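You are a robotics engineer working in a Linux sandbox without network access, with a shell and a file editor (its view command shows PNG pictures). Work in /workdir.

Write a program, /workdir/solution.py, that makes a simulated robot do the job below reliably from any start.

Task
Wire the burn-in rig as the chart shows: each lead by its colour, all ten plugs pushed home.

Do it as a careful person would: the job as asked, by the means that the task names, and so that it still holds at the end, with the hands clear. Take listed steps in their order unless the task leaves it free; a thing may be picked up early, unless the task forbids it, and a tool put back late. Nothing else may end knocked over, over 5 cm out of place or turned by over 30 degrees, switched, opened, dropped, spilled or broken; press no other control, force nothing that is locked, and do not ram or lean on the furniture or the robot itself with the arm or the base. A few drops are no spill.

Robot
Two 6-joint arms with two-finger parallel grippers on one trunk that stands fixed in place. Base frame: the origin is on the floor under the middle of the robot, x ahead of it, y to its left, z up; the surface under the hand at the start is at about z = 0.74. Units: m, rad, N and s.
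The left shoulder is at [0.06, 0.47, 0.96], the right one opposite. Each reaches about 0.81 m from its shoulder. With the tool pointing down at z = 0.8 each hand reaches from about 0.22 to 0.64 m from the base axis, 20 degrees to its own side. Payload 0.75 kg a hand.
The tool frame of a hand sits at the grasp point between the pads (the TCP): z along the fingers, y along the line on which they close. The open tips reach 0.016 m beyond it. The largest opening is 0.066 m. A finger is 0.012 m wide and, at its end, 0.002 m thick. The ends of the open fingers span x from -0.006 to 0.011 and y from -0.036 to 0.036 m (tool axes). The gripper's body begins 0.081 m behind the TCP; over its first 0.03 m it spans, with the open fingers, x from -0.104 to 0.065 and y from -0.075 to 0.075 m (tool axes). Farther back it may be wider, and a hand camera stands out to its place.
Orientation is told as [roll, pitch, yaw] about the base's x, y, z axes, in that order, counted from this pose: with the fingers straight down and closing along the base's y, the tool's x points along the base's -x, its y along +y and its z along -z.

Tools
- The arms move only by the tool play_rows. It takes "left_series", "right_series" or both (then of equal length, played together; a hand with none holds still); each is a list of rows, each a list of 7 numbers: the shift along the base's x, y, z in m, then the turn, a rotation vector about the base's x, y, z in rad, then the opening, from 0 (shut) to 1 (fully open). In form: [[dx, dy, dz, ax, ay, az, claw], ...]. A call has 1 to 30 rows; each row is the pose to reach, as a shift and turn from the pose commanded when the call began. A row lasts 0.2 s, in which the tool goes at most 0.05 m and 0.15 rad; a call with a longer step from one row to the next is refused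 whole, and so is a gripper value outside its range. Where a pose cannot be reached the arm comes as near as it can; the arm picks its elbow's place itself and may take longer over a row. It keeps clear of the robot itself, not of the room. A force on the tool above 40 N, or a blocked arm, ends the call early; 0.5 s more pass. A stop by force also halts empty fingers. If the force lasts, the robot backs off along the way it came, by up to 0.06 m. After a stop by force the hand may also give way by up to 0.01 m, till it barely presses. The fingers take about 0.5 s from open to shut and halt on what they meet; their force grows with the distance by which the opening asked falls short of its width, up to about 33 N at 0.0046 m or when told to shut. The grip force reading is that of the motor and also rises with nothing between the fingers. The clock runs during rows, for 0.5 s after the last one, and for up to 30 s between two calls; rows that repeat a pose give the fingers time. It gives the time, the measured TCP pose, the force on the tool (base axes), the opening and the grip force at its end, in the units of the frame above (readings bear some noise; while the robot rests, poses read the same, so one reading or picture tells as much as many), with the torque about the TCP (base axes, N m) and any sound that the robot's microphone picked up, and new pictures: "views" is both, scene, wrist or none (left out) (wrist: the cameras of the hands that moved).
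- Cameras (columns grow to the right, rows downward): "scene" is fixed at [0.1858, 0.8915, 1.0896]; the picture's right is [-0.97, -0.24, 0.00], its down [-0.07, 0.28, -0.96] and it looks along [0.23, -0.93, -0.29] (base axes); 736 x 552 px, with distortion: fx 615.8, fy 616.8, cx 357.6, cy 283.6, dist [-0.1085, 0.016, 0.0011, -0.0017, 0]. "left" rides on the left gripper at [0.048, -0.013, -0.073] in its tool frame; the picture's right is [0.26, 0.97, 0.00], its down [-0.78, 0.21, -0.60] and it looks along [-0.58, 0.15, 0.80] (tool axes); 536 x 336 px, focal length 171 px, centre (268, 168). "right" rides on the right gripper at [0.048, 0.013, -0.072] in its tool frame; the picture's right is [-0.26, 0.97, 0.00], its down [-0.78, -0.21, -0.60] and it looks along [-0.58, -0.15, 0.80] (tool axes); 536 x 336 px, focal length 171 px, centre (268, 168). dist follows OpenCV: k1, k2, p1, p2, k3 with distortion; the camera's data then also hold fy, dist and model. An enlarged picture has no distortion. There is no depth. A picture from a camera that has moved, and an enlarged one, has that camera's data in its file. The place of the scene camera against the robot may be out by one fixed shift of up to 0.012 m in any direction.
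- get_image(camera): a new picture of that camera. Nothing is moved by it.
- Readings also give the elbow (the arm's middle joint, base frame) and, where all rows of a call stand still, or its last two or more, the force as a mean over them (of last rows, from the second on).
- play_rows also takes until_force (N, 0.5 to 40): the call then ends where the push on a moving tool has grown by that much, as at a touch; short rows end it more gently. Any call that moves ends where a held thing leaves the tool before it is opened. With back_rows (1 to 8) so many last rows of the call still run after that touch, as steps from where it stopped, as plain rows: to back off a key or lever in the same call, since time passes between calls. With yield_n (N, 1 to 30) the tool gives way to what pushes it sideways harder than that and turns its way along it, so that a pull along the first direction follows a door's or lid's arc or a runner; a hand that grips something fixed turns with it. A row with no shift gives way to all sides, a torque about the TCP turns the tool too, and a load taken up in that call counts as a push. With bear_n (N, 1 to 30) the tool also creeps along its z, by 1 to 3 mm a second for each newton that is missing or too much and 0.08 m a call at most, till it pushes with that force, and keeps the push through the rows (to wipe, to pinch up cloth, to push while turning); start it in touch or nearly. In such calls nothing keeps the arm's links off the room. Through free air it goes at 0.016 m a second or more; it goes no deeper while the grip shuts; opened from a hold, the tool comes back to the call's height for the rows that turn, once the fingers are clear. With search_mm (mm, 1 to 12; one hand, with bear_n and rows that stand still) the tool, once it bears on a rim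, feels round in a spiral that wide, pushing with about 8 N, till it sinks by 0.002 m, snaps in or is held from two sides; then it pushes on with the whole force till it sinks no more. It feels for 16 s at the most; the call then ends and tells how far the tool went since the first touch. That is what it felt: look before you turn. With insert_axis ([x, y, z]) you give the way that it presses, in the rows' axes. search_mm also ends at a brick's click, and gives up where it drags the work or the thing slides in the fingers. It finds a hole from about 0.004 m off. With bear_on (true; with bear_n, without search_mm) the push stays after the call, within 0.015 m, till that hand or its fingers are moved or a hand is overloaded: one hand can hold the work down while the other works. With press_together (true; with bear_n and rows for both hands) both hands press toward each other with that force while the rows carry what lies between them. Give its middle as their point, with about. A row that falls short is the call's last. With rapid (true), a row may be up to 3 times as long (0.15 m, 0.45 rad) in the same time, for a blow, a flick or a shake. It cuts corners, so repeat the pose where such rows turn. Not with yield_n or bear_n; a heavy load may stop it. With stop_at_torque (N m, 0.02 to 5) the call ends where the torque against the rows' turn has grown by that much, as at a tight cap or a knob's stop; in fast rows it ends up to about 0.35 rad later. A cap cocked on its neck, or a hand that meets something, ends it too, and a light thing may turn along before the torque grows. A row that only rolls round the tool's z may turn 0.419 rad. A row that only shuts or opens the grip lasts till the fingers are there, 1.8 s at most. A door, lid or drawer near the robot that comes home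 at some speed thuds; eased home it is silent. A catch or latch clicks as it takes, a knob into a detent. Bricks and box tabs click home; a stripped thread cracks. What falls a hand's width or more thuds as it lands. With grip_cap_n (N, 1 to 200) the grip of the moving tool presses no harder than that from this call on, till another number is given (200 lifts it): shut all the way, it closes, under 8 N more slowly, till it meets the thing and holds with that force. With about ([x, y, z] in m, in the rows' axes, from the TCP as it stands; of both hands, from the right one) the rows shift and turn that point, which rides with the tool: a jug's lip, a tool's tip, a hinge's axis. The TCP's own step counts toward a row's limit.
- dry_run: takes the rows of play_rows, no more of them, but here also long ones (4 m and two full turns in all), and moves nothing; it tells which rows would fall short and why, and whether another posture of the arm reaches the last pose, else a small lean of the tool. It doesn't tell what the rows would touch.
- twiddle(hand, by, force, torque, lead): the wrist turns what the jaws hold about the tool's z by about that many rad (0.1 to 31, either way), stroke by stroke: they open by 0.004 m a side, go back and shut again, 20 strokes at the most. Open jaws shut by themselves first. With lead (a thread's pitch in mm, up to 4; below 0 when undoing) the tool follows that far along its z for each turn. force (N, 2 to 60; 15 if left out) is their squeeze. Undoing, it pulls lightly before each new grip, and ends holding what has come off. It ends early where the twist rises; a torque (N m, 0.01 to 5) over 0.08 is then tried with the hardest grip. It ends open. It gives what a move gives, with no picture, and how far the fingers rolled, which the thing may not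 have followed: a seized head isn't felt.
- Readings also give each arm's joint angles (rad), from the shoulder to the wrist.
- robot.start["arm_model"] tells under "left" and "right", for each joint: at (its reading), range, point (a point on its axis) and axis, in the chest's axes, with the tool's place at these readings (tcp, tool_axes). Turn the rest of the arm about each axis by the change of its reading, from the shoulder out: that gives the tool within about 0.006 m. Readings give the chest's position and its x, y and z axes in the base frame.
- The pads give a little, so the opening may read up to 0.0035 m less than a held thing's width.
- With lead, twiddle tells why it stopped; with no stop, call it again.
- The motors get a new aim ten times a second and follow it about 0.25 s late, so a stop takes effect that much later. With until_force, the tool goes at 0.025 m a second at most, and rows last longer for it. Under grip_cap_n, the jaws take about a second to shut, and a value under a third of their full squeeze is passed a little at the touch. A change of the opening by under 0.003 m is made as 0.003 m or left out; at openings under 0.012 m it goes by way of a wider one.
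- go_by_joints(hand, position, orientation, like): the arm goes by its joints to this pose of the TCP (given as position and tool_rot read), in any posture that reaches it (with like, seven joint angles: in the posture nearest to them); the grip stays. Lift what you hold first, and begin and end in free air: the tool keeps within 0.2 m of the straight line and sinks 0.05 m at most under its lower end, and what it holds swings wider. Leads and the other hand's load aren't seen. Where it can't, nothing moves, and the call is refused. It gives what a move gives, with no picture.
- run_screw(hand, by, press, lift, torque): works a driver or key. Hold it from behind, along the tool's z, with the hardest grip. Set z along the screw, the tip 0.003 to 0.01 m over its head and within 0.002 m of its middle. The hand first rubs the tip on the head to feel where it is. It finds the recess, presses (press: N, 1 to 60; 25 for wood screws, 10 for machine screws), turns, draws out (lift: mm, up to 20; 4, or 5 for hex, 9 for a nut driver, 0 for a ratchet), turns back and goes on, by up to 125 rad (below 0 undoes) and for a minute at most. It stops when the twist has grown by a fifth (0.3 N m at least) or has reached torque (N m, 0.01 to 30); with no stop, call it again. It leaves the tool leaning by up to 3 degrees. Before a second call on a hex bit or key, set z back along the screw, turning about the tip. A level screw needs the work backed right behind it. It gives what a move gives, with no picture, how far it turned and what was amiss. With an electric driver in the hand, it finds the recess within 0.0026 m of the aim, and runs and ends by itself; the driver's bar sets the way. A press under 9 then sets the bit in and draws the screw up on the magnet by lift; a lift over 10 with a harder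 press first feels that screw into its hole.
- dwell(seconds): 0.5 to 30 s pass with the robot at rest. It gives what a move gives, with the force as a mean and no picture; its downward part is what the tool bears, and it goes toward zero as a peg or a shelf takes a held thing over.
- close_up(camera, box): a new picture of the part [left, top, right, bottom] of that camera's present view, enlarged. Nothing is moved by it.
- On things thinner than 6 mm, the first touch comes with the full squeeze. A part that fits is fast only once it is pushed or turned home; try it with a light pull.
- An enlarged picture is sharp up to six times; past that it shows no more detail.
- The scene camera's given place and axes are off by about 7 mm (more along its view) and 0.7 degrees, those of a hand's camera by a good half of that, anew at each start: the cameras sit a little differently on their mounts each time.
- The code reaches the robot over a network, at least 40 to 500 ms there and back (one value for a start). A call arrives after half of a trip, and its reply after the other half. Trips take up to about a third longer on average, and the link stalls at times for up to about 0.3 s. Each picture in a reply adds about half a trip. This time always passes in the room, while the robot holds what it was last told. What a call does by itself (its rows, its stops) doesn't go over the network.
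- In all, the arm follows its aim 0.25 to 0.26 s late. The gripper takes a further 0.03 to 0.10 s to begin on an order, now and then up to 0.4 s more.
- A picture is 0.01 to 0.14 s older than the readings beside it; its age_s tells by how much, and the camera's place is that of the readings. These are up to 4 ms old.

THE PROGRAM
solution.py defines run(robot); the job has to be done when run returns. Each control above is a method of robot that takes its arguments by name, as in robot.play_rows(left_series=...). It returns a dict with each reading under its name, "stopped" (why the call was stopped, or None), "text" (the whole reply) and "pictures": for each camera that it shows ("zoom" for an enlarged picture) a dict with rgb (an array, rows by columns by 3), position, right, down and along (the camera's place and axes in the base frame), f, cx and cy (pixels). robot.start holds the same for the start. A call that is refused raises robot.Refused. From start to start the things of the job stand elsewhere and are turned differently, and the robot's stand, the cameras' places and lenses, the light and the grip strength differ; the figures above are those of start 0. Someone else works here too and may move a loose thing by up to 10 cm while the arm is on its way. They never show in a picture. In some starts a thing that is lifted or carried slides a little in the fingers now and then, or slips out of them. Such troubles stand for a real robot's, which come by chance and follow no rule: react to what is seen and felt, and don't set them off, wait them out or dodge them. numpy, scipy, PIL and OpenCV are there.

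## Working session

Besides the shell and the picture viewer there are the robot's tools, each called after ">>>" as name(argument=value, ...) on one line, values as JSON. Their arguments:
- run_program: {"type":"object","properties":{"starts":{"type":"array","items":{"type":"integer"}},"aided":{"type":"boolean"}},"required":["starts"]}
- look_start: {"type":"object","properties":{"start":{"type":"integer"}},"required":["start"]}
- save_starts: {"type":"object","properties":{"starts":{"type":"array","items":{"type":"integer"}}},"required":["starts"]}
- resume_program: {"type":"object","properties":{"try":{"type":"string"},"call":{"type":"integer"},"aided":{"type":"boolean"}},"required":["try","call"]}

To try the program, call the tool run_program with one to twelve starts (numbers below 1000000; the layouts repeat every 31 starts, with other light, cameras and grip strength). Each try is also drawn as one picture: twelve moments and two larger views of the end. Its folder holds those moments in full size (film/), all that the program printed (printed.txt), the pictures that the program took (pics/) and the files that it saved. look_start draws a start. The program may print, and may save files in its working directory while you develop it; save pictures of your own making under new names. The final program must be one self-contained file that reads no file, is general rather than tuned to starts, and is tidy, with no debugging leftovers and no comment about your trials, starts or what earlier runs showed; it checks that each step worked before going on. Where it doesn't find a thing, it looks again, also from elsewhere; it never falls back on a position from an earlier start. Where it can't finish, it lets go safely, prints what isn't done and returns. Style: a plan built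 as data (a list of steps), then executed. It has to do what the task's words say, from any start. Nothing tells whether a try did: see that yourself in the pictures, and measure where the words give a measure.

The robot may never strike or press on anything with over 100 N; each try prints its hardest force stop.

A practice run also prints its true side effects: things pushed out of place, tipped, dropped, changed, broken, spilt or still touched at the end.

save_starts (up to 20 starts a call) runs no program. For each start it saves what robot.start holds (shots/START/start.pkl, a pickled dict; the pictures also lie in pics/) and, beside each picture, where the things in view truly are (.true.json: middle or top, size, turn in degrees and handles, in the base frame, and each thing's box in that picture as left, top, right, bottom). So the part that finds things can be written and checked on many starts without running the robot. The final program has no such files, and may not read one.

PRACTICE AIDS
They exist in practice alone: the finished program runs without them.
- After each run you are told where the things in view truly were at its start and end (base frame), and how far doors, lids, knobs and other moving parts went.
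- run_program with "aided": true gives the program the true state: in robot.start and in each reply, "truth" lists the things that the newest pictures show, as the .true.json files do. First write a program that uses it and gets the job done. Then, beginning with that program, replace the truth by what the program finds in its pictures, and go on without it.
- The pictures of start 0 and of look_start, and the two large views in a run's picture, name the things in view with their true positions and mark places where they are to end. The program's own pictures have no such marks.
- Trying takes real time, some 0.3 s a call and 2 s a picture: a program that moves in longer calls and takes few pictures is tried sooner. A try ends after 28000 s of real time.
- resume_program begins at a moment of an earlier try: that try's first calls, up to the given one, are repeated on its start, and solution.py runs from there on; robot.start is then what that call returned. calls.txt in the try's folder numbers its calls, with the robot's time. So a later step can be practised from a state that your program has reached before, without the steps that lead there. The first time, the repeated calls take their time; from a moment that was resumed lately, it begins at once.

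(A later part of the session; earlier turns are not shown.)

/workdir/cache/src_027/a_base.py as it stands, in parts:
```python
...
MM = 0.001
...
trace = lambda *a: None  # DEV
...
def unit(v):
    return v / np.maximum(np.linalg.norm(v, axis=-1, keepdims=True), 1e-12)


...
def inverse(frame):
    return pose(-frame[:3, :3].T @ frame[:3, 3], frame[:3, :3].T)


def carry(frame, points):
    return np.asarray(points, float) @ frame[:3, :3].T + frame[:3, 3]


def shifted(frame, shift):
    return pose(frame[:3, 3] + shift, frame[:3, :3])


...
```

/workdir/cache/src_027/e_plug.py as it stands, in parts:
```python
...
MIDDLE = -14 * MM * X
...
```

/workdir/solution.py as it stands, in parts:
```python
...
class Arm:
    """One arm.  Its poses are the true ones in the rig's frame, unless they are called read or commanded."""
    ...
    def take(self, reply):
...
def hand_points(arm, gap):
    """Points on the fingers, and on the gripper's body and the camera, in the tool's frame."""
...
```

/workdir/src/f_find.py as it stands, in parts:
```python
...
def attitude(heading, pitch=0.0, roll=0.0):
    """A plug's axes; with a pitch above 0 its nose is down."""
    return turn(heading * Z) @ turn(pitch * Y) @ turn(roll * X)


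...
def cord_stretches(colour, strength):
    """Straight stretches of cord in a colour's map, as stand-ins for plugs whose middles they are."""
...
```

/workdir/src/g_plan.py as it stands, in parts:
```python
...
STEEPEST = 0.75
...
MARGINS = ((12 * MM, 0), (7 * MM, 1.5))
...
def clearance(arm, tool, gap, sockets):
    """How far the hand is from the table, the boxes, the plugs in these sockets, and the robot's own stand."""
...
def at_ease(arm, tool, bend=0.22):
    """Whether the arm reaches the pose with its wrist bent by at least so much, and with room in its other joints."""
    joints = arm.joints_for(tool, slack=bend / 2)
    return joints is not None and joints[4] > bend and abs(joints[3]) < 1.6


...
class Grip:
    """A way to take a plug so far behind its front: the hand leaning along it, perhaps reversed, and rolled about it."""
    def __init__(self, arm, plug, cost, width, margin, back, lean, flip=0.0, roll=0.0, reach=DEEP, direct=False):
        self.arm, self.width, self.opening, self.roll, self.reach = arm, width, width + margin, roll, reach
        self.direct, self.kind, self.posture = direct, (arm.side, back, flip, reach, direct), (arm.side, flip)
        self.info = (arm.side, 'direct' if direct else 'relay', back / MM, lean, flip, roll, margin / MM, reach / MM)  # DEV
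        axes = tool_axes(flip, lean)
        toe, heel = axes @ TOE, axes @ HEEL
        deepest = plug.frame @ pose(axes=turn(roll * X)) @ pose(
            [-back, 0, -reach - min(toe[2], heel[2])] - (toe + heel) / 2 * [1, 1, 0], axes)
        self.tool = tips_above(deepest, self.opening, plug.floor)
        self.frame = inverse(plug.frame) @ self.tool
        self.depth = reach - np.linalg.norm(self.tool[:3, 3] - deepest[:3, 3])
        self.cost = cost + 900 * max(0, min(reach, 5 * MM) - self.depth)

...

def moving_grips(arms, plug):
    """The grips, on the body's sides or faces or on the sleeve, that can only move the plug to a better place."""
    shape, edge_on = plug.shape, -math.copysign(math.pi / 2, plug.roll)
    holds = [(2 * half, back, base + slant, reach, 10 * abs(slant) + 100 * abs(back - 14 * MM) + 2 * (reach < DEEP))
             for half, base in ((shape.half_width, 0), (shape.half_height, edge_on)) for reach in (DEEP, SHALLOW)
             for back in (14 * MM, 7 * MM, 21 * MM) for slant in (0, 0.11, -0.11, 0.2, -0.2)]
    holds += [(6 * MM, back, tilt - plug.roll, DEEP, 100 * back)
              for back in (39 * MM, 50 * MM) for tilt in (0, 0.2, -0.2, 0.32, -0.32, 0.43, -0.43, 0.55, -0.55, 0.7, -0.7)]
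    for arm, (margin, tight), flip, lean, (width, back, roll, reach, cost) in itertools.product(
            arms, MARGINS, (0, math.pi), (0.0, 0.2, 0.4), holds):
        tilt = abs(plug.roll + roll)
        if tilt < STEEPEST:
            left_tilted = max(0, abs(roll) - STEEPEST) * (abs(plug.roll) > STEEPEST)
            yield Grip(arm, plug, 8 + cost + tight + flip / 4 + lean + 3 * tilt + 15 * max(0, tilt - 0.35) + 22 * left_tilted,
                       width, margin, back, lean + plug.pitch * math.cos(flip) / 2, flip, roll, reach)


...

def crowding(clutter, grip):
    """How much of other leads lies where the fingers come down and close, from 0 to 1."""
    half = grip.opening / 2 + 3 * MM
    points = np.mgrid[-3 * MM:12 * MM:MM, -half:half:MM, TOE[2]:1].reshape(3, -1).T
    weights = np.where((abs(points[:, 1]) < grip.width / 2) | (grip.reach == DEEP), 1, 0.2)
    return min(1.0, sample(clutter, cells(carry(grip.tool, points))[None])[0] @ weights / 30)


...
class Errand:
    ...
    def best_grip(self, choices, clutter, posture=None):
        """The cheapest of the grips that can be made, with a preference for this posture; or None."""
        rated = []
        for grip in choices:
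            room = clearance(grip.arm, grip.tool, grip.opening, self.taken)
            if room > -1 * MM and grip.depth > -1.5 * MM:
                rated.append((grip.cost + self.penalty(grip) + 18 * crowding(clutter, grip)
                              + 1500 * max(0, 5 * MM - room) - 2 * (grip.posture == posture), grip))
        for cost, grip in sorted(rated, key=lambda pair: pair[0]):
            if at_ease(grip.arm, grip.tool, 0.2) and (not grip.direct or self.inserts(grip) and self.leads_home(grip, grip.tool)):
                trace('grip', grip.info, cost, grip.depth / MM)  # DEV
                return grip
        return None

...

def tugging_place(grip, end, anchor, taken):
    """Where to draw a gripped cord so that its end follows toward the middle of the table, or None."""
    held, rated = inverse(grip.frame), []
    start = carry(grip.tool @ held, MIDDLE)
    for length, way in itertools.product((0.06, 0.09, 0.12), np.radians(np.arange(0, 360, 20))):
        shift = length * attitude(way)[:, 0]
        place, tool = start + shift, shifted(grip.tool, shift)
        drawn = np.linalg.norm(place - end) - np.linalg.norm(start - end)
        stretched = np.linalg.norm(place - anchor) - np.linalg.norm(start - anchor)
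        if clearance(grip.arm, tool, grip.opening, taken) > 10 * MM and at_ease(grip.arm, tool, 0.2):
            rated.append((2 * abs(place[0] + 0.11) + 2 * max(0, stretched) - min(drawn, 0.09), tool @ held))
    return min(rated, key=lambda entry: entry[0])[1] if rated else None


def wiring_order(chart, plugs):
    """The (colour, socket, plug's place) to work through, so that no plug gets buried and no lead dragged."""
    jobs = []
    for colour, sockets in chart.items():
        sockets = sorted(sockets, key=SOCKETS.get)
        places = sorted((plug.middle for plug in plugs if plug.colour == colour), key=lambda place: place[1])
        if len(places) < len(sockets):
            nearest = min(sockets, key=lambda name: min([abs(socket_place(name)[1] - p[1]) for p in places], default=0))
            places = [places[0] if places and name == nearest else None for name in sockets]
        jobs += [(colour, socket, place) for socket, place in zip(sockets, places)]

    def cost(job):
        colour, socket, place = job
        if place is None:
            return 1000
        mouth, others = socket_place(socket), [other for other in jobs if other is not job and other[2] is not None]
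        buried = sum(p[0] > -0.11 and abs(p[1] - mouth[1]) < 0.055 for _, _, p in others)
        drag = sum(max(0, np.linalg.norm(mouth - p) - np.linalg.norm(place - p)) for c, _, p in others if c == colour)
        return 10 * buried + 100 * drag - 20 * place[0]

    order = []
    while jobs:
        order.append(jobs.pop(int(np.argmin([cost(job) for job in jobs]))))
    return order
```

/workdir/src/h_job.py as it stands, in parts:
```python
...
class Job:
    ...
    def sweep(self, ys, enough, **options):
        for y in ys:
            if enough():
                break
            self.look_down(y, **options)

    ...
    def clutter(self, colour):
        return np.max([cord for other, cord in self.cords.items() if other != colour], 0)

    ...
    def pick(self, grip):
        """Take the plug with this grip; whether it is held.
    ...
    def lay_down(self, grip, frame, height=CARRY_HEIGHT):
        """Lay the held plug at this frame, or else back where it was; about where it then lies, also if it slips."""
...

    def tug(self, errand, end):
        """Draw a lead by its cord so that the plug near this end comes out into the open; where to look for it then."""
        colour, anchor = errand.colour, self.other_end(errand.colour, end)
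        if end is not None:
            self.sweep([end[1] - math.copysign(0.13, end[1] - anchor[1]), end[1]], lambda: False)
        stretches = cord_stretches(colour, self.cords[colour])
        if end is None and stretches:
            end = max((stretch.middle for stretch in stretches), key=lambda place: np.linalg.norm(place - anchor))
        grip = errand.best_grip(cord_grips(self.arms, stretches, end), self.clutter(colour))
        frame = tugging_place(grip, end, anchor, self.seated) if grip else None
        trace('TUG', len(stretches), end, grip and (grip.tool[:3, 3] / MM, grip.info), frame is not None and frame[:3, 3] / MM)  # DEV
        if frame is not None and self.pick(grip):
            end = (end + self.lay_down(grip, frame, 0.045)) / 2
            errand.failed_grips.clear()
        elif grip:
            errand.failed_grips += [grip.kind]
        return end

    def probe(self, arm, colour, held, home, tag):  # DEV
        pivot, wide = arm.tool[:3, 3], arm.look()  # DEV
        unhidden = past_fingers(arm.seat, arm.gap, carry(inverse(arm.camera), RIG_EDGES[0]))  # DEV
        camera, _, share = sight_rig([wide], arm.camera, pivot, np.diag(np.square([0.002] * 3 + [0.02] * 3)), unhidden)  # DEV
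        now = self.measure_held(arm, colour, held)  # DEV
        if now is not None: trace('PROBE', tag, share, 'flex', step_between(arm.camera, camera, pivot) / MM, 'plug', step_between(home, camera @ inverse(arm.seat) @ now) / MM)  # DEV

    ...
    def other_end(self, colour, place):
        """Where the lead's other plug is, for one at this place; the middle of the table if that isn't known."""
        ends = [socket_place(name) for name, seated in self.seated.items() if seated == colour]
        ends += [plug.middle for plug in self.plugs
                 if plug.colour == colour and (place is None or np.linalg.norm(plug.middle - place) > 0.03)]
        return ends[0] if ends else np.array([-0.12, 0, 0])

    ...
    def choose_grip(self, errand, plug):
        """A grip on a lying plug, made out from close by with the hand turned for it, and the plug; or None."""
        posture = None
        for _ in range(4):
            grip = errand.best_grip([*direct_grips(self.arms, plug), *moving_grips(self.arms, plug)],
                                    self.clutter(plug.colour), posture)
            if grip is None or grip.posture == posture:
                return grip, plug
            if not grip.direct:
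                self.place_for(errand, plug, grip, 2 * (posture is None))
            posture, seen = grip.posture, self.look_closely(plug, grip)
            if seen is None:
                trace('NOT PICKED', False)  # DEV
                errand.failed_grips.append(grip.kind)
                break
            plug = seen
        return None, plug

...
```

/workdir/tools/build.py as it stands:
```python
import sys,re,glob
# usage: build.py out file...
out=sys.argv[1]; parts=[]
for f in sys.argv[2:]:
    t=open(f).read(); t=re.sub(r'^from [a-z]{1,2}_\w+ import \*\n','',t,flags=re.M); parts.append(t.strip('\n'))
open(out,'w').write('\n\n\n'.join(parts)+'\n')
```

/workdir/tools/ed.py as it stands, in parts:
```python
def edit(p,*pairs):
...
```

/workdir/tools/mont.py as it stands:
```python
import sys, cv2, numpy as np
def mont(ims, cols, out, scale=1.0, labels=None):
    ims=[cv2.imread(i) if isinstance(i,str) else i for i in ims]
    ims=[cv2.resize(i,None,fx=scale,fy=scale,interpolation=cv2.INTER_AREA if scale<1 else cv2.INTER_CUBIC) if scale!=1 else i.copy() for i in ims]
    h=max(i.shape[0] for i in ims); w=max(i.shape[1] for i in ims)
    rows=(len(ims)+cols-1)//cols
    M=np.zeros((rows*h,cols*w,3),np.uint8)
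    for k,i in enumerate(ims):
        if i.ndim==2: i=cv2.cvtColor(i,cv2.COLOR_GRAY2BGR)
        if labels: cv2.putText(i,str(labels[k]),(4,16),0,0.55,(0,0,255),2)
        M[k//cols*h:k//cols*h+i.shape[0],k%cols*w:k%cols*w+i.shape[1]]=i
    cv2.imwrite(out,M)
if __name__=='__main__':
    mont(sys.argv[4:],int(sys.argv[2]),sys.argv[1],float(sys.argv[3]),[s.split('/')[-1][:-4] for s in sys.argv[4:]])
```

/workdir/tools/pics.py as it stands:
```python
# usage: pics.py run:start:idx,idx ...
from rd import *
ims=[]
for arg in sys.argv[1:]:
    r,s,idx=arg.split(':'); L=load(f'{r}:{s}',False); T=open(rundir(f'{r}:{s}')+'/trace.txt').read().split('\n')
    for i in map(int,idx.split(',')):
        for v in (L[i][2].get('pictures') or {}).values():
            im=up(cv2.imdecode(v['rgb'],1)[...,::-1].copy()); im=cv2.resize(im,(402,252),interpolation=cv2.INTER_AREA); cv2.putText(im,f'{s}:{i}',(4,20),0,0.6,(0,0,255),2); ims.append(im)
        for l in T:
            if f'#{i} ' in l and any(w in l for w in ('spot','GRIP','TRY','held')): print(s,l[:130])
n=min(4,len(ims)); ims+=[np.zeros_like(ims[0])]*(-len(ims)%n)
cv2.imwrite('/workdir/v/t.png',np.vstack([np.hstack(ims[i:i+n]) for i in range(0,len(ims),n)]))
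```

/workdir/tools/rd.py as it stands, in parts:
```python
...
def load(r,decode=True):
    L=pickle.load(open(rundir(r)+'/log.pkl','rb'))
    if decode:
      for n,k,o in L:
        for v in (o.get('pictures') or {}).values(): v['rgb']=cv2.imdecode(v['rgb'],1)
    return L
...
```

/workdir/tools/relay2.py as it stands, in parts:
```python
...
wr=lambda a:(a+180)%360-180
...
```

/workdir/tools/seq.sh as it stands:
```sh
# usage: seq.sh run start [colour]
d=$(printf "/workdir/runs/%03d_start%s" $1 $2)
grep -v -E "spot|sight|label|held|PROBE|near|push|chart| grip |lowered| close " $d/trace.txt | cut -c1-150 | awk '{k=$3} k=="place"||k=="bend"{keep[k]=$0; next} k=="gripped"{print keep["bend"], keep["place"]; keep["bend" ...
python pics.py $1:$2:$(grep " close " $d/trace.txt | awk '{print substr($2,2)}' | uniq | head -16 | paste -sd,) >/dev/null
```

View /workdir/v/t.png

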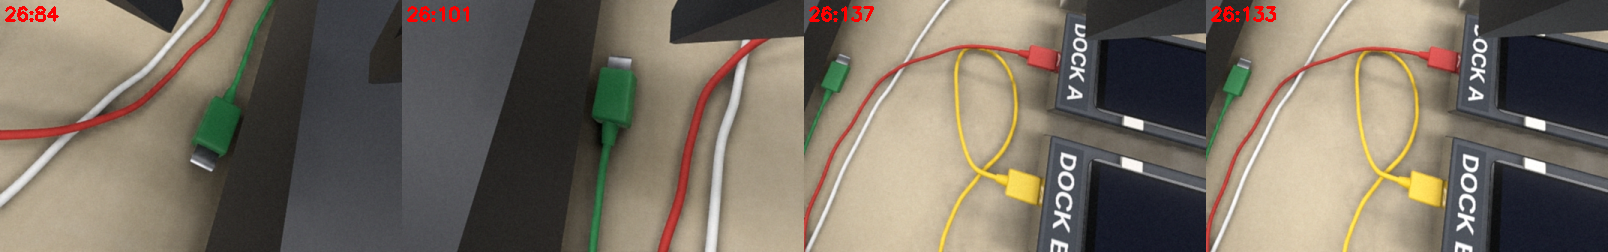

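View /workdir/runs/034_start26/pics/000_scene.png

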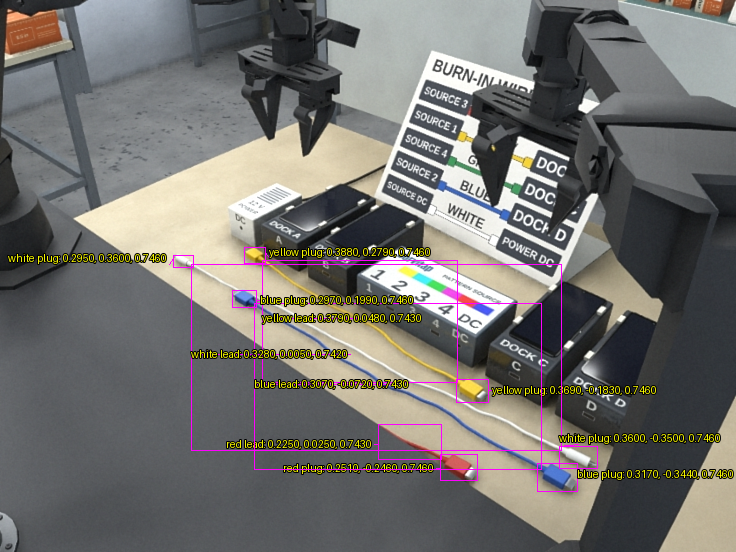

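```bash
cd /workdir/tools; grep -n "STOP" ../runs/033_start26/trace.txt | cut -c1-260; cat relay2.py; python relay2.py 25 26 27 28 32 2>&1 | cut -c1-200 | tail -70
```

```text
import glob,re,sys,collections,numpy as np
R=[]
for d in sorted(sum([glob.glob('/workdir/runs/%03d_*'%int(r)) for r in sys.argv[1:]],[])):
    try: T=open(d+'/trace.txt').read().split('\n')
    except: continue
    cur=None; laid=False
    for l in T:
        w=l.split()[2:]
        if not w: continue
        if w[0] in('SEATED','FAILED','TUG'): cur=None
        m=re.match(r'.* GRIP \[(.*)\] (\S+) (\S+) (\S+) \((\S+) (\S+) (\S+) ',l)
        if m:
            p=np.array(m[1].split(),float); now=dict(p=p,h=float(m[2]),pitch=float(m[3]),roll=float(m[4]),direct=m[6]=='direct',back=float(m[7]),tag=d.split('/')[-1][1:3]+':'+d.split('start')[1]+l.split()[1])
            if cur and laid and 'to' in cur and not cur['direct']: R.append((cur,now))
            cur,laid=now,False
        m=re.match(r'.* place (\S+) \(\[(.*)\] (\S+)\)',l)
        if m and cur and not laid and 'g' not in cur: cur['to']=np.array(m[2].split(),float); cur['toh']=float(m[3]); cur['cost']=float(m[1])
        if w[0]=='gripped' and cur: cur['g']=float(w[1])
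        if w[0]=='laid': laid=True
wr=lambda a:(a+180)%360-180
B=collections.defaultdict(list)
for a,b in R:
    if abs(a['roll'])<0.75: B[int(abs(wr(a['toh']-a['h']))+22)//45*45].append((a,b))
for k in sorted(B):
    v=B[k]; print(k,len(v),'direct',sum(b['direct'] for a,b in v),'spring',np.percentile([abs(wr(b['h']-a['toh'])) for a,b in v],[25,50,75]).round(),'shift',np.percentile([np.linalg.norm((b['p']-a['to'])[:2]) for a,b in v],[25,50,75]).round(),'tilted',[(a['tag'],b['pitch'],b['roll']) for a,b in v if abs(b['roll'])>0.2 or abs(b['pitch'])>0.25])
0 41 direct 31 spring [ 2.  6. 11.] shift [ 3.  5. 10.] tilted [('27:15#93', 0.0, -0.23)]
45 72 direct 57 spring [ 3.  9. 27.] shift [ 2.  4. 13.] tilted [('27:1#206', 0.97, 1.42), ('27:4#397', 0.13, -0.28), ('28:13#142', 0.0, -0.27), ('28:22#233', 0.0, -0.41), ('28:22#330', 0.0, 0.63), ('
90 37 direct 33 spring [15. 26. 36.] shift [ 6. 13. 29.] tilted [('27:15#59', 0.0, -0.23), ('27:7#236', 0.28, 0.0), ('28:22#256', 0.4, 0.0)]
135 7 direct 5 spring [14. 22. 26.] shift [ 7.  9. 21.] tilted [('26:10#59', 0.0, 0.52), ('28:13#429', 0.0, -0.26)]
180 5 direct 4 spring [23. 26. 36.] shift [ 8. 13. 21.] tilted []
```

```bash
cd /workdir/tools; cat snap.py mkres.py; cat /tmp/b2.py; cat stat.py
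```

```text
# usage: snap.py run:start call   -> replays the run offline, saves the Job at the first TRY at or after the call
from rd import *
import importlib.util,zlib
r,N=sys.argv[1],int(sys.argv[2]); L=load(r,False)
spec=importlib.util.spec_from_file_location('solution',rundir(r)+'/solution.py'); S=importlib.util.module_from_spec(spec); sys.modules['solution']=S; spec.loader.exec_module(S)
def dec(o):
    o=dict(o)
    if o.get('pictures'): o['pictures']={k:dict(v,rgb=cv2.imdecode(v['rgb'],1)) for k,v in o['pictures'].items()}
    return o
class Replay:
    Refused=KeyError
    def __init__(s): s.start=dec(L[0][2]); s.n=0
    def __getattr__(s,name):
        def call(**kw):
            s.n+=1; n,k,o=L[s.n]; assert n==name,(s.n,n,name)
            for key in kw:
                if key.endswith('series'): assert np.allclose(kw[key],k[key],atol=2e-4),(s.n,np.abs(np.array(kw[key])-k[key]).max())
            return dec(o)
        return call
R=Replay()
def hook(*a):
    if a[0]=='TRY' and R.n>=N:
        f=sys._getframe(1).f_locals; job=f['self']
        for arm in job.arms: arm.robot=None; arm.reply={}
        out='/workdir/cache/snap_%s_%d.pkl'%(r.replace(':','_'),R.n)
        open(out,'wb').write(zlib.compress(pickle.dumps((job,f['colour'],f['socket'],f['place'])))); print(out,R.n,a,os.path.getsize(out)); sys.exit()
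S.trace=hook
job=S.Job(R); S.execute(R,S.preparing_steps(job))
for _ in range(3): S.execute(R,S.wiring_steps(job))
# usage: mkres.py snapfile seconds [body.py] -> solution.py that goes on from the saved Job
import sys,base64,subprocess,glob
blob=base64.b85encode(open(sys.argv[1],'rb').read()).decode()
body=open(sys.argv[3]).read() if len(sys.argv)>3 else 'def body(job,colour,socket,place): print(job.plug_in(colour,socket,place))\n'
open('/tmp/res.py','w').write(f'''
import zlib,base64,io
class U(pickle.Unpickler):
    def find_class(s,m,n): return globals()[n] if m=='solution' else super().find_class(m,n)
{body}
def run(robot):
    global CAP
    CAP=robot.start['time']+{sys.argv[2]}
    job,colour,socket,place=U(io.BytesIO(zlib.decompress(base64.b85decode({blob!r})))).load()
    robot=Recorder(robot); robot.job=job
    for a in job.arms: a.robot=robot
    try: body(job,colour,socket,place)
    except Cap: print('CAP')
    finally: robot.save()
''')
subprocess.run(['python','/workdir/tools/build.py','/workdir/solution.py']+sorted(glob.glob('/workdir/src/[a-y]*.py'))+['/workdir/tools/rec.py','/workdir/src/z_run.py','/tmp/res.py'])
def body(job,colour,socket,place):
    print(job.plug_in(colour,socket,place)); print(job.plug_in('green','SOURCE 4',np.array([-0.222,0.215,0.006])))
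import sys,glob,re,collections
for d in sorted(glob.glob('/workdir/runs/%03d_*'%int(sys.argv[1])),key=lambda d:int(d.split('start')[1])):
    try: T=open(d+'/trace.txt').read().split('\n')
    except: continue
    out=[]
    for l in T:
        w=l.split()[2:]
        if not w: continue
        s=' '.join(w)
        if w[0]=='TRY':
            tag=w[1][0]+'>'+w[2][0]+w[3]
            if tag!=(last if out else None): out.append(' '+tag+':'); last=tag
        elif w[0]=='GRIP': out.append('r' if 'relay' in s else 'd')
        elif w[0]=='lowered' and float(s.split('[')[1].split()[2])>8: out.append('^')
        elif w[0]=='gripped': g=float(w[1]); out.append('' if 18.5<g<19.4 or 10<g<11 else '(%.1f)'%g)
        elif s.startswith('NOT PICKED'): out.append('x' if 'True' in s else '?')
        elif s.startswith('NO GRIP'): out.append('' if out[-1]=='?' else 'G')
        elif s.startswith('no snap'): out.append('n')
        elif w[0]=='STOP': out.append('B' if 'blocked' in s else 'F' if 'force' in s else 'S')
        elif s.startswith('INSERT FAILED'): out.append('!')
        elif w[0]=='SEATED': out.append('+')
        elif w[0]=='HEARD' and w[1]!='snap': out.append('<'+w[1]+'>')
        elif w[0]=='TUG': out.append('T')
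        elif w[0]=='cannot': out.append('c')
        elif w[0]=='FAILED': out.append('[F]')
    print(d.split('start')[1],T[-2].split()[0]+'s',''.join(out))
```

```bash
cd /workdir/tools; sed -e '/^B=collections/,$d' relay2.py > relay3.py; cat >> relay3.py <<'E'
for a,b in R:
    if abs(a['roll'])>=0.6 or abs(a['pitch'])>0.6: print(a['tag'],'back',a['back'],'gap',a.get('g'),'pr',a['pitch'],a['roll'],'turn',round(wr(a['toh']-a['h'])),'move',np.linalg.norm((a['to']-a['p'])[:2]).round(),'->',b['pitch'],b['roll'],'D' if b['direct'] else '', 'spring',round(wr(b['h']-a['toh'])))
E
python relay3.py $(seq 15 33); cat ../runs/033_start26/printed.txt | tail; grep -n -i "force" ../runs/033_start26/calls.txt | grep -i stop | head
```

```text
26:17#258 back 14.0 gap 10.9 pr 0.0 1.56 turn 6 move 67.0 -> 0.0 0.0 D spring -26
28:20#307 back 39.0 gap 5.8 pr 0.0 -1.55 turn -144 move 83.0 -> 0.0 -1.18  spring 56
28:20#334 back 14.0 gap 10.9 pr 0.0 -1.18 turn -56 move 148.0 -> 0.0 1.55  spring 56
28:20#356 back 14.0 gap 10.9 pr 0.0 1.55 turn -11 move 152.0 -> 0.0 1.55  spring 40
28:20#382 back 7.0 gap 10.9 pr 0.0 1.55 turn -40 move 143.0 -> 0.0 1.54  spring 83
28:20#406 back 21.0 gap 10.9 pr 0.0 1.54 turn -83 move 273.0 -> 0.0 -1.56  spring 6
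28:20#431 back 21.0 gap 10.9 pr 0.0 -1.56 turn -51 move 84.0 -> 0.0 -1.57  spring 33
28:20#450 back 14.0 gap 10.9 pr 0.0 -1.57 turn -33 move 158.0 -> 0.0 1.55  spring 77
28:20#471 back 7.0 gap 10.9 pr 0.0 1.55 turn -77 move 97.0 -> 0.0 1.55  spring 112
28:20#500 back 21.0 gap 10.9 pr 0.0 1.55 turn -67 move 218.0 -> 0.0 -1.54  spring -1
28:22#356 back 21.0 gap 18.7 pr 0.0 0.63 turn 24 move 80.0 -> 0.17 0.42  spring 1
28:24#274 back 21.0 gap 10.9 pr 0.11 -1.57 turn -58 move 78.0 -> 0.0 0.0 D spring 28
31:20#7 back 7.0 gap 10.9 pr 0.0 1.55 turn -129 move 67.0 -> 0.0 -1.56  spring 67
31:20#36 back 14.0 gap 10.9 pr 0.0 -1.56 turn 113 move 120.0 -> 0.78 -1.43  spring -40
31:20#61 back 7.0 gap 10.9 pr 0.78 -1.43 turn -5 move 140.0 -> -0.12 -1.49  spring 0
31:20#91 back 14.0 gap 10.9 pr -0.12 -1.49 turn 90 move 169.0 -> 0.0 1.57  spring -55
31:20#118 back 14.0 gap 10.9 pr 0.0 1.57 turn -80 move 61.0 -> 0.0 0.77  spring 30
31:20#141 back 39.0 gap 6.4 pr 0.0 0.77 turn -30 move 243.0 -> 0.0 0.0  spring 141
31:20#197 back 14.0 gap 10.9 pr 0.0 1.12 turn 9 move 45.0 -> 0.0 -1.56  spring -2
32:20#8 back 7.0 gap 10.9 pr 0.0 -1.56 turn 55 move 58.0 -> 0.0 -1.56  spring -49
32:20#33 back 14.0 gap 10.9 pr 0.0 -1.56 turn 49 move 86.0 -> 0.88 1.51  spring -45
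32:20#88 back 7.0 gap 10.9 pr 0.0 -1.47 turn -48 move 210.0 -> 0.0 1.55  spring 69
32:20#116 back 14.0 gap 11.2 pr 0.0 1.55 turn -69 move 219.0 -> 0.0 1.49  spring 7
32:20#146 back 39.0 gap 2.6 pr 0.0 1.49 turn -97 move 272.0 -> 0.0 0.0 D spring 99
True
CAP
```

```bash
cd /workdir/tools; cat > e.py <<'E'
from ed import edit
edit('g_plan.py',
(('def moving_grips(arms, plug):','def crowding('), '''def moving_grips(arms, plug, moves):
    """The grips, on the body's sides or faces or on the sleeve, that can only move the plug to a better place.

    A plug that is on its side after some moves is kept there by its cord; held by the sleeve, it can be laid flatter.
    """
    shape, edge_on = plug.shape, -math.copysign(math.pi / 2, plug.roll)
    holds = [(2 * half, back, base + slant, reach, cost + 10 * abs(slant) + 100 * abs(back - 14 * MM) + 2 * (reach < DEEP))
             for half, base, cost in ((shape.half_width, 0, 0), (shape.half_height, edge_on, 18 if moves else 9))
             for reach in (DEEP, SHALLOW) for back in (14 * MM, 7 * MM, 21 * MM) for slant in (0, 0.11, -0.11, 0.2, -0.2)]
    holds += [(6 * MM, back, tilt - plug.roll, DEEP, 100 * back + 22 * max(0, abs(tilt - plug.roll) - STEEPEST))
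              for back in (39 * MM, 50 * MM) for tilt in (0, 0.2, -0.2, 0.32, -0.32, 0.43, -0.43, 0.55, -0.55)]
    for arm, (margin, tight), flip, lean, (width, back, roll, reach, cost) in itertools.product(
            arms, MARGINS, (0, math.pi), (0.0, 0.2, 0.4), holds):
        tilt = abs(plug.roll + roll)
        if tilt < STEEPEST:
            yield Grip(arm, plug, 8 + cost + tight + flip / 4 + lean + 3 * tilt + 30 * max(0, tilt - 0.39),
                       width, margin, back, lean + plug.pitch * math.cos(flip) / 2, flip, roll, reach)


def cord_grips(arms, stretches, end, anchor):
    """The grips on stretches of a cord, the cheaper the nearer they are to its end."""
    for stretch, arm, flip, lean, roll in itertools.product(
            stretches, arms, (0, math.pi), (0, 0.35), (0, 0.2, -0.2, 0.35, -0.35)):
        distance = np.linalg.norm(stretch.middle - end)
        if distance > 0.04 and np.linalg.norm(stretch.middle - anchor) > 0.09:
            grip = Grip(arm, stretch, 30 * distance + lean + 4 * abs(roll), 3 * MM, 16 * MM, -MIDDLE[0], lean, flip, roll)
            grip.kind, grip.room = tuple(np.round(stretch.middle / 0.04)), 12 * MM
            yield grip


'''),
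("        self.direct, self.kind, self.posture = direct, (arm.side, back, flip, reach, direct), (arm.side, flip)\n",
 "        self.direct, self.kind, self.posture = direct, (arm.side, back, flip, reach, direct), (arm.side, flip)\n        self.room = 5 * MM\n"),
("1500 * max(0, 5 * MM - room)","1500 * max(0, grip.room - room)"),
(('def tugging_place(','def wiring_order('), '''def tugging_place(grip, end, anchor, taken):
    """Where to draw a gripped cord so that its end follows toward the middle of the table, and where that gets to."""
    held, best = inverse(grip.frame), (math.inf, None, end)
    start = carry(grip.tool @ held, MIDDLE)
    for length, way in itertools.product(np.linspace(0.06, 0.24, 7), np.radians(np.arange(0, 360, 15))):
        shift = length * attitude(way)[:, 0]
        place, tool = start + shift, shifted(grip.tool, shift)
        drawn = max(0, np.linalg.norm(place - end) - np.linalg.norm(start - end) - 0.02)
        stretched = max(0, np.linalg.norm(place - anchor) - np.linalg.norm(start - anchor))
        reached = end + drawn * unit(place - end)
        cost = 6 * max(0, abs(reached[0] + 0.12) - 0.05) - min(drawn, 0.07) + 3 * stretched + 0.3 * (length + abs(place[0] + 0.11))
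        if cost < best[0] and clearance(grip.arm, tool, grip.opening, taken) > 10 * MM and at_ease(grip.arm, tool, 0.2):
            best = cost, tool @ held, reached
    return best[1:]


'''))
edit('h_job.py',
("*moving_grips(self.arms, plug)]","*moving_grips(self.arms, plug, len(errand.tried_places))]"),
(('    def tug(self','    def probe('), '''    def tug(self, errand, end):
        """Draw a lead by its cord so that the plug near this end comes out into the open; where to look for it then."""
        colour, anchor = errand.colour, self.other_end(errand.colour, end)
        if end is not None:
            self.sweep(np.linspace(end[1], anchor[1], 4)[:3], lambda: False)
        stretches = cord_stretches(colour, self.cords[colour])
        if end is None and stretches:
            end = max((stretch.middle for stretch in stretches), key=lambda place: np.linalg.norm(place - anchor))
        grip = errand.best_grip(cord_grips(self.arms, stretches, end, anchor), self.clutter(colour))
        frame, reached = tugging_place(grip, end, anchor, self.seated) if grip else (None, end)
        trace('TUG', len(stretches), end, grip and (grip.tool[:3, 3] / MM, grip.info), frame is not None and frame[:3, 3] / MM, reached)  # DEV
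        if frame is not None and self.pick(grip):
            self.lay_down(grip, frame, 0.045)
            errand.failed_grips.clear()
            return reached
        errand.failed_grips += [grip.kind] if grip else []
        return end

'''))
E
python e.py; cat ed.py; grep -n "def tug" -A3 ../src/h_job.py; grep -n "def crowding" ../src/g_plan.py; python mkres.py ../cache/snap_28_26_613.pkl 700 /tmp/b2.py; cd ..; python -c "import solution"
```

```text
def edit(p,*pairs):
    p='/workdir/src/'+p; t=open(p).read()
    for a,b in pairs:
        if isinstance(a,tuple):
            i=t.index(a[0]); j=t.index(a[1],i) if a[1] else len(t); t=t[:i]+b+t[j:]
        else:
            assert t.count(a)==1,(a,t.count(a)); t=t.replace(a,b)
    open(p,'w').write(t)
342:    def tug(self, errand, end):
343-        """Draw a lead by its cord so that the plug near this end comes out into the open; where to look for it then."""
344-        colour, anchor = errand.colour, self.other_end(errand.colour, end)
345-        if end is not None:
137:def crowding(clutter, grip):
```

>>> resume_program(try="028_start26", call=613)

```text
start 26: the program ran to its end; ended at 1510 s after 235 calls; force stops 0; side effects: none; picture: runs/035_start26/film.png
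truly, at the start (base frame, m): red lead middle [0.225, 0.025, 0.743]; red plug middle [0.199, 0.295, 0.746], turned 5.0 degrees; red plug middle [0.251, -0.246, 0.746], turned -175.0 degrees; yellow lead middle [0.379, 0.048, 0.743]; yellow plug middle [0.388, 0.279, 0.746], turned -2.0 degrees; yellow plug middle [0.369, -0.183, 0.746], turned 178.0 degrees; green lead middle [0.189, -0.106, 0.743]; green plug middle [0.193, -0.377, 0.746], turned -179.0 degrees; blue lead middle [0.307, -0.072, 0.743]; blue plug middle [0.297, 0.199, 0.746], turned 2.0 degrees; blue plug middle [0.317, -0.344, 0.746], turned -178.0 degrees; white lead middle [0.328, 0.005, 0.742]; white plug middle [0.295, 0.36, 0.746], turned 5.0 degrees; white plug middle [0.36, -0.35, 0.746], turned -175.0 degrees
truly, at the end (base frame, m): red lead middle [0.269, 0.09, 0.752]; red plug middle [0.393, 0.235, 0.77], turned -90.0 degrees; red plug middle [0.393, -0.05, 0.769], turned -90.0 degrees; yellow lead middle [0.346, 0.148, 0.753]; yellow plug middle [0.393, 0.125, 0.77], turned -90.0 degrees; yellow plug middle [0.393, 0.034, 0.77], turned -90.0 degrees; green lead middle [0.254, -0.161, 0.753]; green plug middle [0.393, -0.092, 0.77], turned -90.0 degrees; green plug middle [0.394, -0.225, 0.77], turned -90.0 degrees; blue lead middle [0.276, -0.163, 0.751]; blue plug middle [0.393, -0.008, 0.769], turned -90.0 degrees; blue plug middle [0.393, -0.334, 0.77], turned -91.0 degrees; white lead middle [0.264, 0.074, 0.749]; white plug middle [0.394, 0.335, 0.77], turned -90.0 degrees; white plug middle [0.392, -0.134, 0.77], turned -89.0 degrees; wiring chart middle [0.762, 0.044, 0.873], turned -94.0 degrees
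True
True
```

```bash
cd /workdir/tools; sh seq.sh 35 26 | cut -c1-200; grep TUG ../runs/035_start26/trace.txt; python mkres.py ../cache/snap_28_20_375.pkl 600
```

```text
1091 #8 GRIP [-216. -326.5 2.3] -90.13 0.11 0.00 (right relay 50.00 -0.06 3.14 -0.32 12.00 8.50)
1100 #8 REACH (right hand out of reach, approached as far as the arm can: row 2 (row 2: the arm would meet the robot's body; short by 0.005 m and 0.0 
1101 #8 REACH (right hand out of reach, approached as far as the arm can: row 1 (row 1: the arm would meet the robot's body; short by 0.004 m and 0.0 
1104 #8 NOT PICKED True
1125 #24 GRIP [-216. -327.2 3.9] -89.70 0.00 0.00 (right relay 39.00 0.00 3.14 -0.32 12.00 8.50)
1134 #24 REACH (right hand out of reach, approached as far as the arm can: row 3 (row 3: the arm would meet the robot's body; short by 0.005 m and 0.0
1136 #24 REACH (right hand out of reach, approached as far as the arm can: row 2 (row 2: the arm would meet the robot's body; short by 0.006 m and 0.0
1139 #24 NOT PICKED True
1154 #39 GRIP [-215.2 -327.8 6.5] -89.50 0.00 0.00 (right relay 39.00 0.20 0 -0.43 12.00 8.50)
1154 #39 bend 0.00 1154 #39 place 2.59 ([ -60. -225. 6.] 0.00)
1171 #39 gripped 0.00
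1174 #39 NOT PICKED True
1178 #53 NO GRIP ([-222.7 -329.4 5.4] -87.74 0.00 0.00)
1186 #59 TUG 18 [-0.2 -0.3 0. ] ([-213.9 -176.6 17.3] (right relay 14.00 0 0 0.35 16.00 8.50)) [-129.3 -10.9 2. ] [-0.2 -0.2 0. ]
1200 #59 REACH (right hand out of reach, approached as far as the arm can: row 2 (row 2: the arm would meet the robot's body; short by 0.007 m and 0.0
1201 #59 REACH (right hand out of reach, approached as far as the arm can: row 1 (row 1: the arm would meet the robot's body; short by 0.003 m and 0.0
1219 #75 GRIP [-222.2 -329.7 6.9] -87.49 0.00 0.00 (right relay 50.00 0.20 0 -0.43 7.00 8.50)
1235 #75 REACH (right hand out of reach, approached as far as the arm can: row 2 (row 2: the arm would meet the robot's body; short by 0.006 m and 0.0
1219 #75 bend 0.00 1219 #75 place 2.52 ([ -60. -210. 6.] 0.00)
1240 #75 gripped 2.90
1263 #75 laid 2.70 [ 0.1 -1.3 1.8 4.9 -4.6 1.9]
1277 #106 GRIP [ -58.7 -212.2 5.3] -3.32 0.00 0.00 (right direct 14.00 0.45 0.00 0.00 12.00 8.50)
1290 #106 gripped 18.90
1321 #121 HEARD snap
1322 #121 snap [ 1.1 0.3 -0.4 -1.7 -2.5 1.7]
1325 #121 SEATED DOCK C
1343 #146 GRIP [-222.9 218.2 5.2] 86.12 0.00 0.00 (left relay 39.00 0.20 3.14 0.43 7.00 8.50)
1354 #146 REACH (left hand out of reach, approached as far as the arm can: row 3 (row 3: the arm would meet the robot's body; short by 0.005 m and 0.0
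1355 #146 REACH (left hand out of reach, approached as far as the arm can: row 1 (row 1: the arm would meet the robot's body; short by 0.005 m and 0.0
1358 #146 NOT PICKED True
1388 #164 GRIP [-221.9 217. 5.5] 86.36 0.00 0.00 (left relay 39.00 0.00 0 0.43 7.00 8.50)
1404 #164 REACH (left hand out of reach, approached as far as the arm can: row 2 (row 2: the arm would meet the robot's body; short by 0.003 m and 0.0
1405 #164 REACH (left hand out of reach, approached as far as the arm can: row 1 (row 1: the arm would meet the robot's body; short by 0.004 m and 0.0
1388 #164 bend 0.05 1388 #164 place 5.32 ([-75. -45. 6.] -90.00)
1409 #164 gripped 5.80
1436 #164 laid 5.80 [ 1.9 -0.4 0.8 -8.7 -0. 0. ]
1456 #196 GRIP [-61.9 -33.9 7.1] -47.98 0.21 0.00 (right direct 19.00 0.55 0.00 0.00 12.00 8.50)
1473 #196 gripped 18.90
1505 #215 HEARD snap
1507 #215 snap [ 1.1 0.4 -0.2 -6.8 -6.2 4.5]
1510 #215 SEATED SOURCE 4
1186 #59 TUG 18 [-0.2 -0.3 0. ] ([-213.9 -176.6 17.3] (right relay 14.00 0 0 0.35 16.00 8.50)) [-129.3 -10.9 2. ] [-0.2 -0.2 0. ]
```

>>> resume_program(try="028_start20", call=375)

```text
start 20: the program ran to its end; ended at 1242 s after 275 calls; force stops 0; side effects: none; picture: runs/036_start20/film.png
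truly, at the start (base frame, m): red lead middle [0.251, -0.062, 0.743]; red plug middle [0.301, 0.205, 0.746], turned -10.0 degrees; red plug middle [0.202, -0.329, 0.746], turned 170.0 degrees; yellow lead middle [0.421, -0.069, 0.743]; yellow plug middle [0.425, 0.163, 0.746], turned -1.0 degrees; yellow plug middle [0.417, -0.3, 0.746], turned 179.0 degrees; green lead middle [0.381, -0.262, 0.745]; green plug middle [0.381, 0.008, 0.752], turned 7.0 degrees; green plug middle [0.355, -0.532, 0.746], turned 173.0 degrees; blue lead middle [0.384, -0.162, 0.743]; blue plug middle [0.357, 0.108, 0.746], turned 7.0 degrees; blue plug middle [0.401, -0.433, 0.746], turned -175.0 degrees; white lead middle [0.354, -0.103, 0.742]; white plug middle [0.391, 0.237, 0.746], turned 16.0 degrees; white plug middle [0.314, -0.449, 0.746], turned 174.0 degrees
truly, at the end (base frame, m): red lead middle [0.259, -0.066, 0.743]; red plug middle [0.295, 0.202, 0.746], turned -2.0 degrees; yellow lead middle [0.384, 0.026, 0.752]; yellow plug middle [0.443, 0.076, 0.77], turned -91.0 degrees; yellow plug middle [0.443, -0.016, 0.771], turned -90.0 degrees; green lead middle [0.328, -0.161, 0.751]; green plug middle [0.443, -0.141, 0.77], turned -92.0 degrees; green plug middle [0.324, -0.385, 0.746], turned -167.0 degrees; blue lead middle [0.332, -0.206, 0.753]; blue plug middle [0.443, -0.058, 0.77], turned -91.0 degrees; blue plug middle [0.443, -0.385, 0.77], turned -90.0 degrees; white lead middle [0.347, -0.115, 0.743]; white plug middle [0.369, 0.2, 0.746], turned 32.0 degrees; white plug middle [0.314, -0.448, 0.746], turned -176.0 degrees; wiring chart middle [0.797, -0.038, 0.873], turned -90.0 degrees
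True
```

```bash
cd /workdir/tools; cat rd.py | head -30; cat > stand2.py <<'E'
from rd import *
import importlib.util
spec=importlib.util.spec_from_file_location('solution','/workdir/solution.py'); S=importlib.util.module_from_spec(spec); spec.loader.exec_module(S)
st=load('28:26',False)[0][2]
st=dict(st); st['pictures']={k:dict(v,rgb=cv2.imdecode(v['rgb'],1)) for k,v in st['pictures'].items()}
class R: start=st
arms={s:S.Arm(R,s) for s in('left','right')}
def room(a,tool,gap):
    f,b=S.hand_points(a,gap); x,y,z=S.carry(tool,np.r_[f,b]).T
    d=np.maximum(x-S.STAND_FRONT,z-S.STAND_TOP); e=np.maximum(np.hypot(x-a.points[1,0],abs(y)-abs(a.points[1,1]))-S.SHOULDER_RADIUS,abs(z-.9)-.1)
    i=d.argmin(); return d.min()*1e3,e.min()*1e3,np.r_[f,b][i]*1e3
for r in sys.argv[1:]:
    L=load(r,False)
    for i,(n,k,o) in enumerate(L):
        if n!='play_rows': continue
        s='left' if 'left_series' in k else 'right'; a=arms[s]; a.take(o)
        bad=any('out of reach' in key for key in o); d=room(a,a.read,a.gap)
        if bad or min(d[:2])<9: print(r,i,s[0],'BAD' if bad else '   ',k.get('until_force',''),'%.1f %.1f'%d[:2],d[2].round(),(a.read[:3,3]*1e3).round(),'gap %.0f'%(a.gap*1e3),'step',(np.array(k[s+'_series'])[-1,:6]*1e3).round())
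E
python stand2.py 35:26
```

```text
import sys,pickle,glob,os; sys.path[:0]=['/workdir/src','/workdir/tools']
import cv2,numpy as np
from mont import mont
np.set_printoptions(precision=2, suppress=True, linewidth=200)
def rundir(r): return r if os.path.isdir(str(r)) else ("/workdir/runs/%03d_start%s"%(int(r.split(":")[0]),r.split(":")[1]) if ":" in str(r) else glob.glob(f"/workdir/runs/{int(r):03d}_*")[0])
def load(r,decode=True):
    L=pickle.load(open(rundir(r)+'/log.pkl','rb'))
    if decode:
      for n,k,o in L:
        for v in (o.get('pictures') or {}).values(): v['rgb']=cv2.imdecode(v['rgb'],1)
    return L
class Fake:
    def __init__(s,start): s.start=start
def bgr(p,scale=1):
    im=np.clip(p.rgb[...,::-1],0,255).astype(np.uint8).copy()
    return im if scale==1 else cv2.resize(im,None,fx=scale,fy=scale,interpolation=cv2.INTER_CUBIC)
def dots(im,px,col=(0,0,255),scale=1,r=0):
    for u in np.asarray(px).reshape(-1,2):
        if np.abs(u).max()<5000: cv2.circle(im,tuple(int(v) for v in (u+.5)*scale),r,col,-1)
    return im
def up(im): return cv2.rotate(im,cv2.ROTATE_180)
def shots(L,Arm,Picture):
    """stations: dict(tag, side, reply, pics)"""
    out=[];tag=None;last=L[0][2]
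    for n,k,o in L[1:]:
        if n=='note': tag=k; continue
        if 'left_position' in o: last=o
        for c,v in (o.get('pictures') or {}).items():
            if c=='scene': continue
            side=k.get('camera',c)
35:26 10 r      6.5 16.6 [-22.  36. -42.] [ 204. -338.  785.] gap 18 step [  -8.   44. -134.   87.    7.   29.]
35:26 11 r      4.9 13.2 [-22.  36. -42.] [ 203. -340.  777.] gap 18 step [ -2.  -2.  -8.  -1. -12.  -1.]
35:26 12 r      2.9 11.2 [-22.  36. -42.] [ 201. -341.  775.] gap 18 step [-1.  0. -2.  2. -1.  4.]
35:26 13 r BAD 12 2.7 11.2 [-22.  36. -42.] [ 201. -340.  771.] gap 18 step [ -4.   0. -12.   3.   2.   2.]
35:26 14 r BAD 12 2.5 11.0 [-22.  36. -42.] [ 201. -340.  771.] gap 18 step [-3.  0. -9.  2.  4.  1.]
35:26 15 r      2.3 10.8 [-22.  36. -42.] [ 200. -340.  771.] gap 18 step [0. 0. 0. 0. 0. 0.]
35:26 26 r      8.3 12.6 [-22.  36. -42.] [ 206. -353.  781.] gap 18 step [  -6.   33. -133.   25.    7.   21.]
35:26 27 r      5.8 11.7 [-22.  36. -42.] [ 203. -352.  777.] gap 18 step [-3.  0. -5.  2. -1.  6.]
35:26 28 r      4.5 9.8 [-22.  36. -42.] [ 202. -352.  775.] gap 18 step [-1. -0. -1. -0. -6. -4.]
35:26 29 r BAD 12 2.9 8.2 [-22.  36. -42.] [ 201. -352.  768.] gap 18 step [ -4.   0. -12.  -0.  -1.  -0.]
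35:26 30 r BAD 12 2.7 8.0 [-22.  36. -42.] [ 200. -352.  768.] gap 18 step [-2.  0. -5.  2. -1.  3.]
35:26 31 r      2.5 7.8 [-22.  36. -42.] [ 200. -352.  768.] gap 18 step [0. 0. 0. 0. 0. 0.]
35:26 45 r     4 8.2 24.8 [ 18. -32. -30.] [ 204. -359.  764.] gap 18 step [-3.  0. -6.  1. -1. -3.]
35:26 46 r     4 8.0 24.3 [ 18. -32. -30.] [ 204. -359.  764.] gap 18 step [-2. -0. -3.  2.  0.  0.]
35:26 47 r      7.9 24.4 [ 18. -32. -30.] [ 203. -359.  764.] gap 18 step [-1. -0. -3.  0.  0.  0.]
35:26 50 r      7.4 24.1 [ 18. -32. -30.] [ 203. -358.  764.] gap 18 step [0. 0. 0. 0. 0. 0.]
35:26 62 r      7.5 96.5 [-18.  33. -30.] [ 203. -233.  782.] gap 19 step [ -41.   -9. -114.  219.  109.  868.]
35:26 63 r      6.4 94.4 [-22.  37. -42.] [ 204. -232.  777.] gap 19 step [ -1.   0.  -7.  13. -22.   3.]
35:26 64 r      4.0 92.9 [-22.  37. -42.] [ 201. -232.  775.] gap 19 step [-2. -0. -2.  0.  3.  0.]
35:26 65 r BAD 12 2.7 92.7 [-22.  37. -42.] [ 200. -232.  772.] gap 19 step [ -5.   0. -13.   1.   2.   0.]
35:26 66 r BAD 12 2.6 92.6 [-22.  37. -42.] [ 200. -232.  772.] gap 19 step [ -3.  -0. -10.   1.   2.   0.]
35:26 67 r      2.4 92.4 [-22.  37. -42.] [ 200. -232.  772.] gap 19 step [0. 0. 0. 0. 0. 0.]
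35:26 78 r      7.9 26.7 [ 18. -30. -30.] [ 202. -350.  778.] gap 13 step [-3. -1. -7. -2.  5. -1.]
35:26 79 r      5.7 26.2 [ 18. -30. -30.] [ 199. -352.  776.] gap 13 step [-1.  1. -1. -1.  6.  2.]
35:26 80 r      5.7 26.2 [ 18. -30. -30.] [ 199. -351.  776.] gap 13 step [ 2.  1.  1.  4. -6. -2.]
35:26 81 r      6.0 26.5 [ 18. -30. -30.] [ 200. -351.  776.] gap 13 step [ 1.  1.  1.  2. -7. -2.]
35:26 82 r      6.5 26.5 [ 18. -30. -30.] [ 200. -349.  775.] gap 13 step [ 1.  1.  1.  2. -7. -1.]
35:26 83 r      6.7 27.1 [ 18. -30. -30.] [ 201. -349.  775.] gap 13 step [ 1. -1.  1.  2.  1.  1.]
35:26 84 r     12 7.6 26.5 [ 18. -30. -30.] [ 202. -347.  768.] gap 13 step [ -5.  -1. -11.   3.  -0.  -1.]
35:26 85 r     12 2.9 21.9 [ 18. -30. -30.] [ 197. -349.  764.] gap 13 step [-5. -2. -5. -4. 11. -1.]
35:26 86 r BAD 4 2.5 21.5 [ 18. -30. -30.] [ 196. -349.  764.] gap 13 step [-3. -1. -5. -3.  4.  4.]
35:26 87 r      2.5 21.4 [ 18. -30. -30.] [ 196. -350.  764.] gap 13 step [-1. -0. -1.  0.  0.  0.]
35:26 88 r      2.4 21.3 [ 18. -30. -30.] [ 196. -350.  764.] gap 13 step [0. 0. 0. 0. 0. 0.]
35:26 89 r      4.3 20.8 [ 65. -38. -81.] [ 196. -350.  763.] gap 3 step [0. 0. 0. 0. 0. 0.]
35:26 150 l      8.9 159.7 [ 9. -8. 16.] [199. 141. 777.] gap 13 step [-3.  3. -2.  8.  5. -2.]
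35:26 151 l      8.3 159.0 [ 9. -8. 16.] [198. 142. 776.] gap 13 step [-1.  1. -1.  7.  0.  1.]
35:26 152 l BAD 12 3.7 157.6 [ 9. -8. 16.] [194. 143. 767.] gap 13 step [ -6.   0. -12.   3.  -1.   3.]
35:26 153 l BAD 4 3.5 157.4 [ 9. -8. 16.] [194. 143. 767.] gap 13 step [-4.  0. -8. -2. -2. -1.]
35:26 154 l      3.2 157.1 [ 9. -8. 16.] [193. 143. 767.] gap 13 step [0. 0. 0. 0. 0. 0.]
35:26 168 l      7.6 136.8 [ 9.  9. 16.] [198. 146. 775.] gap 13 step [-2.  2. -2.  5.  3.  1.]
35:26 169 l      7.1 136.3 [ 9.  9. 16.] [197. 146. 774.] gap 13 step [ 0.  1. -0.  2.  1.  3.]
35:26 170 l      7.0 135.9 [ 9.  9. 16.] [197. 147. 774.] gap 13 step [ 1.  0.  0.  1. -0.  3.]
35:26 171 l      6.9 136.0 [ 9.  9. 16.] [197. 147. 774.] gap 13 step [ 1. -0.  0.  1. -0.  3.]
35:26 172 l      7.0 136.0 [ 9.  9. 16.] [197. 147. 774.] gap 13 step [ 1. -0.  0. -1. -0.  3.]
35:26 173 l     12 5.8 135.7 [ 9.  9. 16.] [196. 146. 763.] gap 13 step [ -5.   0. -11.  -1.  -0.   1.]
35:26 174 l BAD 4 3.8 135.1 [ 9.  9. 16.] [194. 146. 761.] gap 13 step [ -4.   1.  -6.  -1.  -3. -10.]
35:26 175 l BAD 4 3.6 135.0 [ 9.  9. 16.] [194. 146. 761.] gap 13 step [-3.  1. -4. -1. -1. -6.]
35:26 176 l      3.8 134.6 [ 9.  8. 16.] [194. 147. 759.] gap 13 step [-1.  0. -1.  0.  0.  0.]
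35:26 177 l      3.8 134.6 [ 9.  8. 16.] [194. 147. 759.] gap 13 step [0. 0. 0. 0. 0. 0.]
35:26 178 l      6.5 134.1 [ 9.  5. 16.] [193. 146. 759.] gap 6 step [0. 0. 0. 0. 0. 0.]
```

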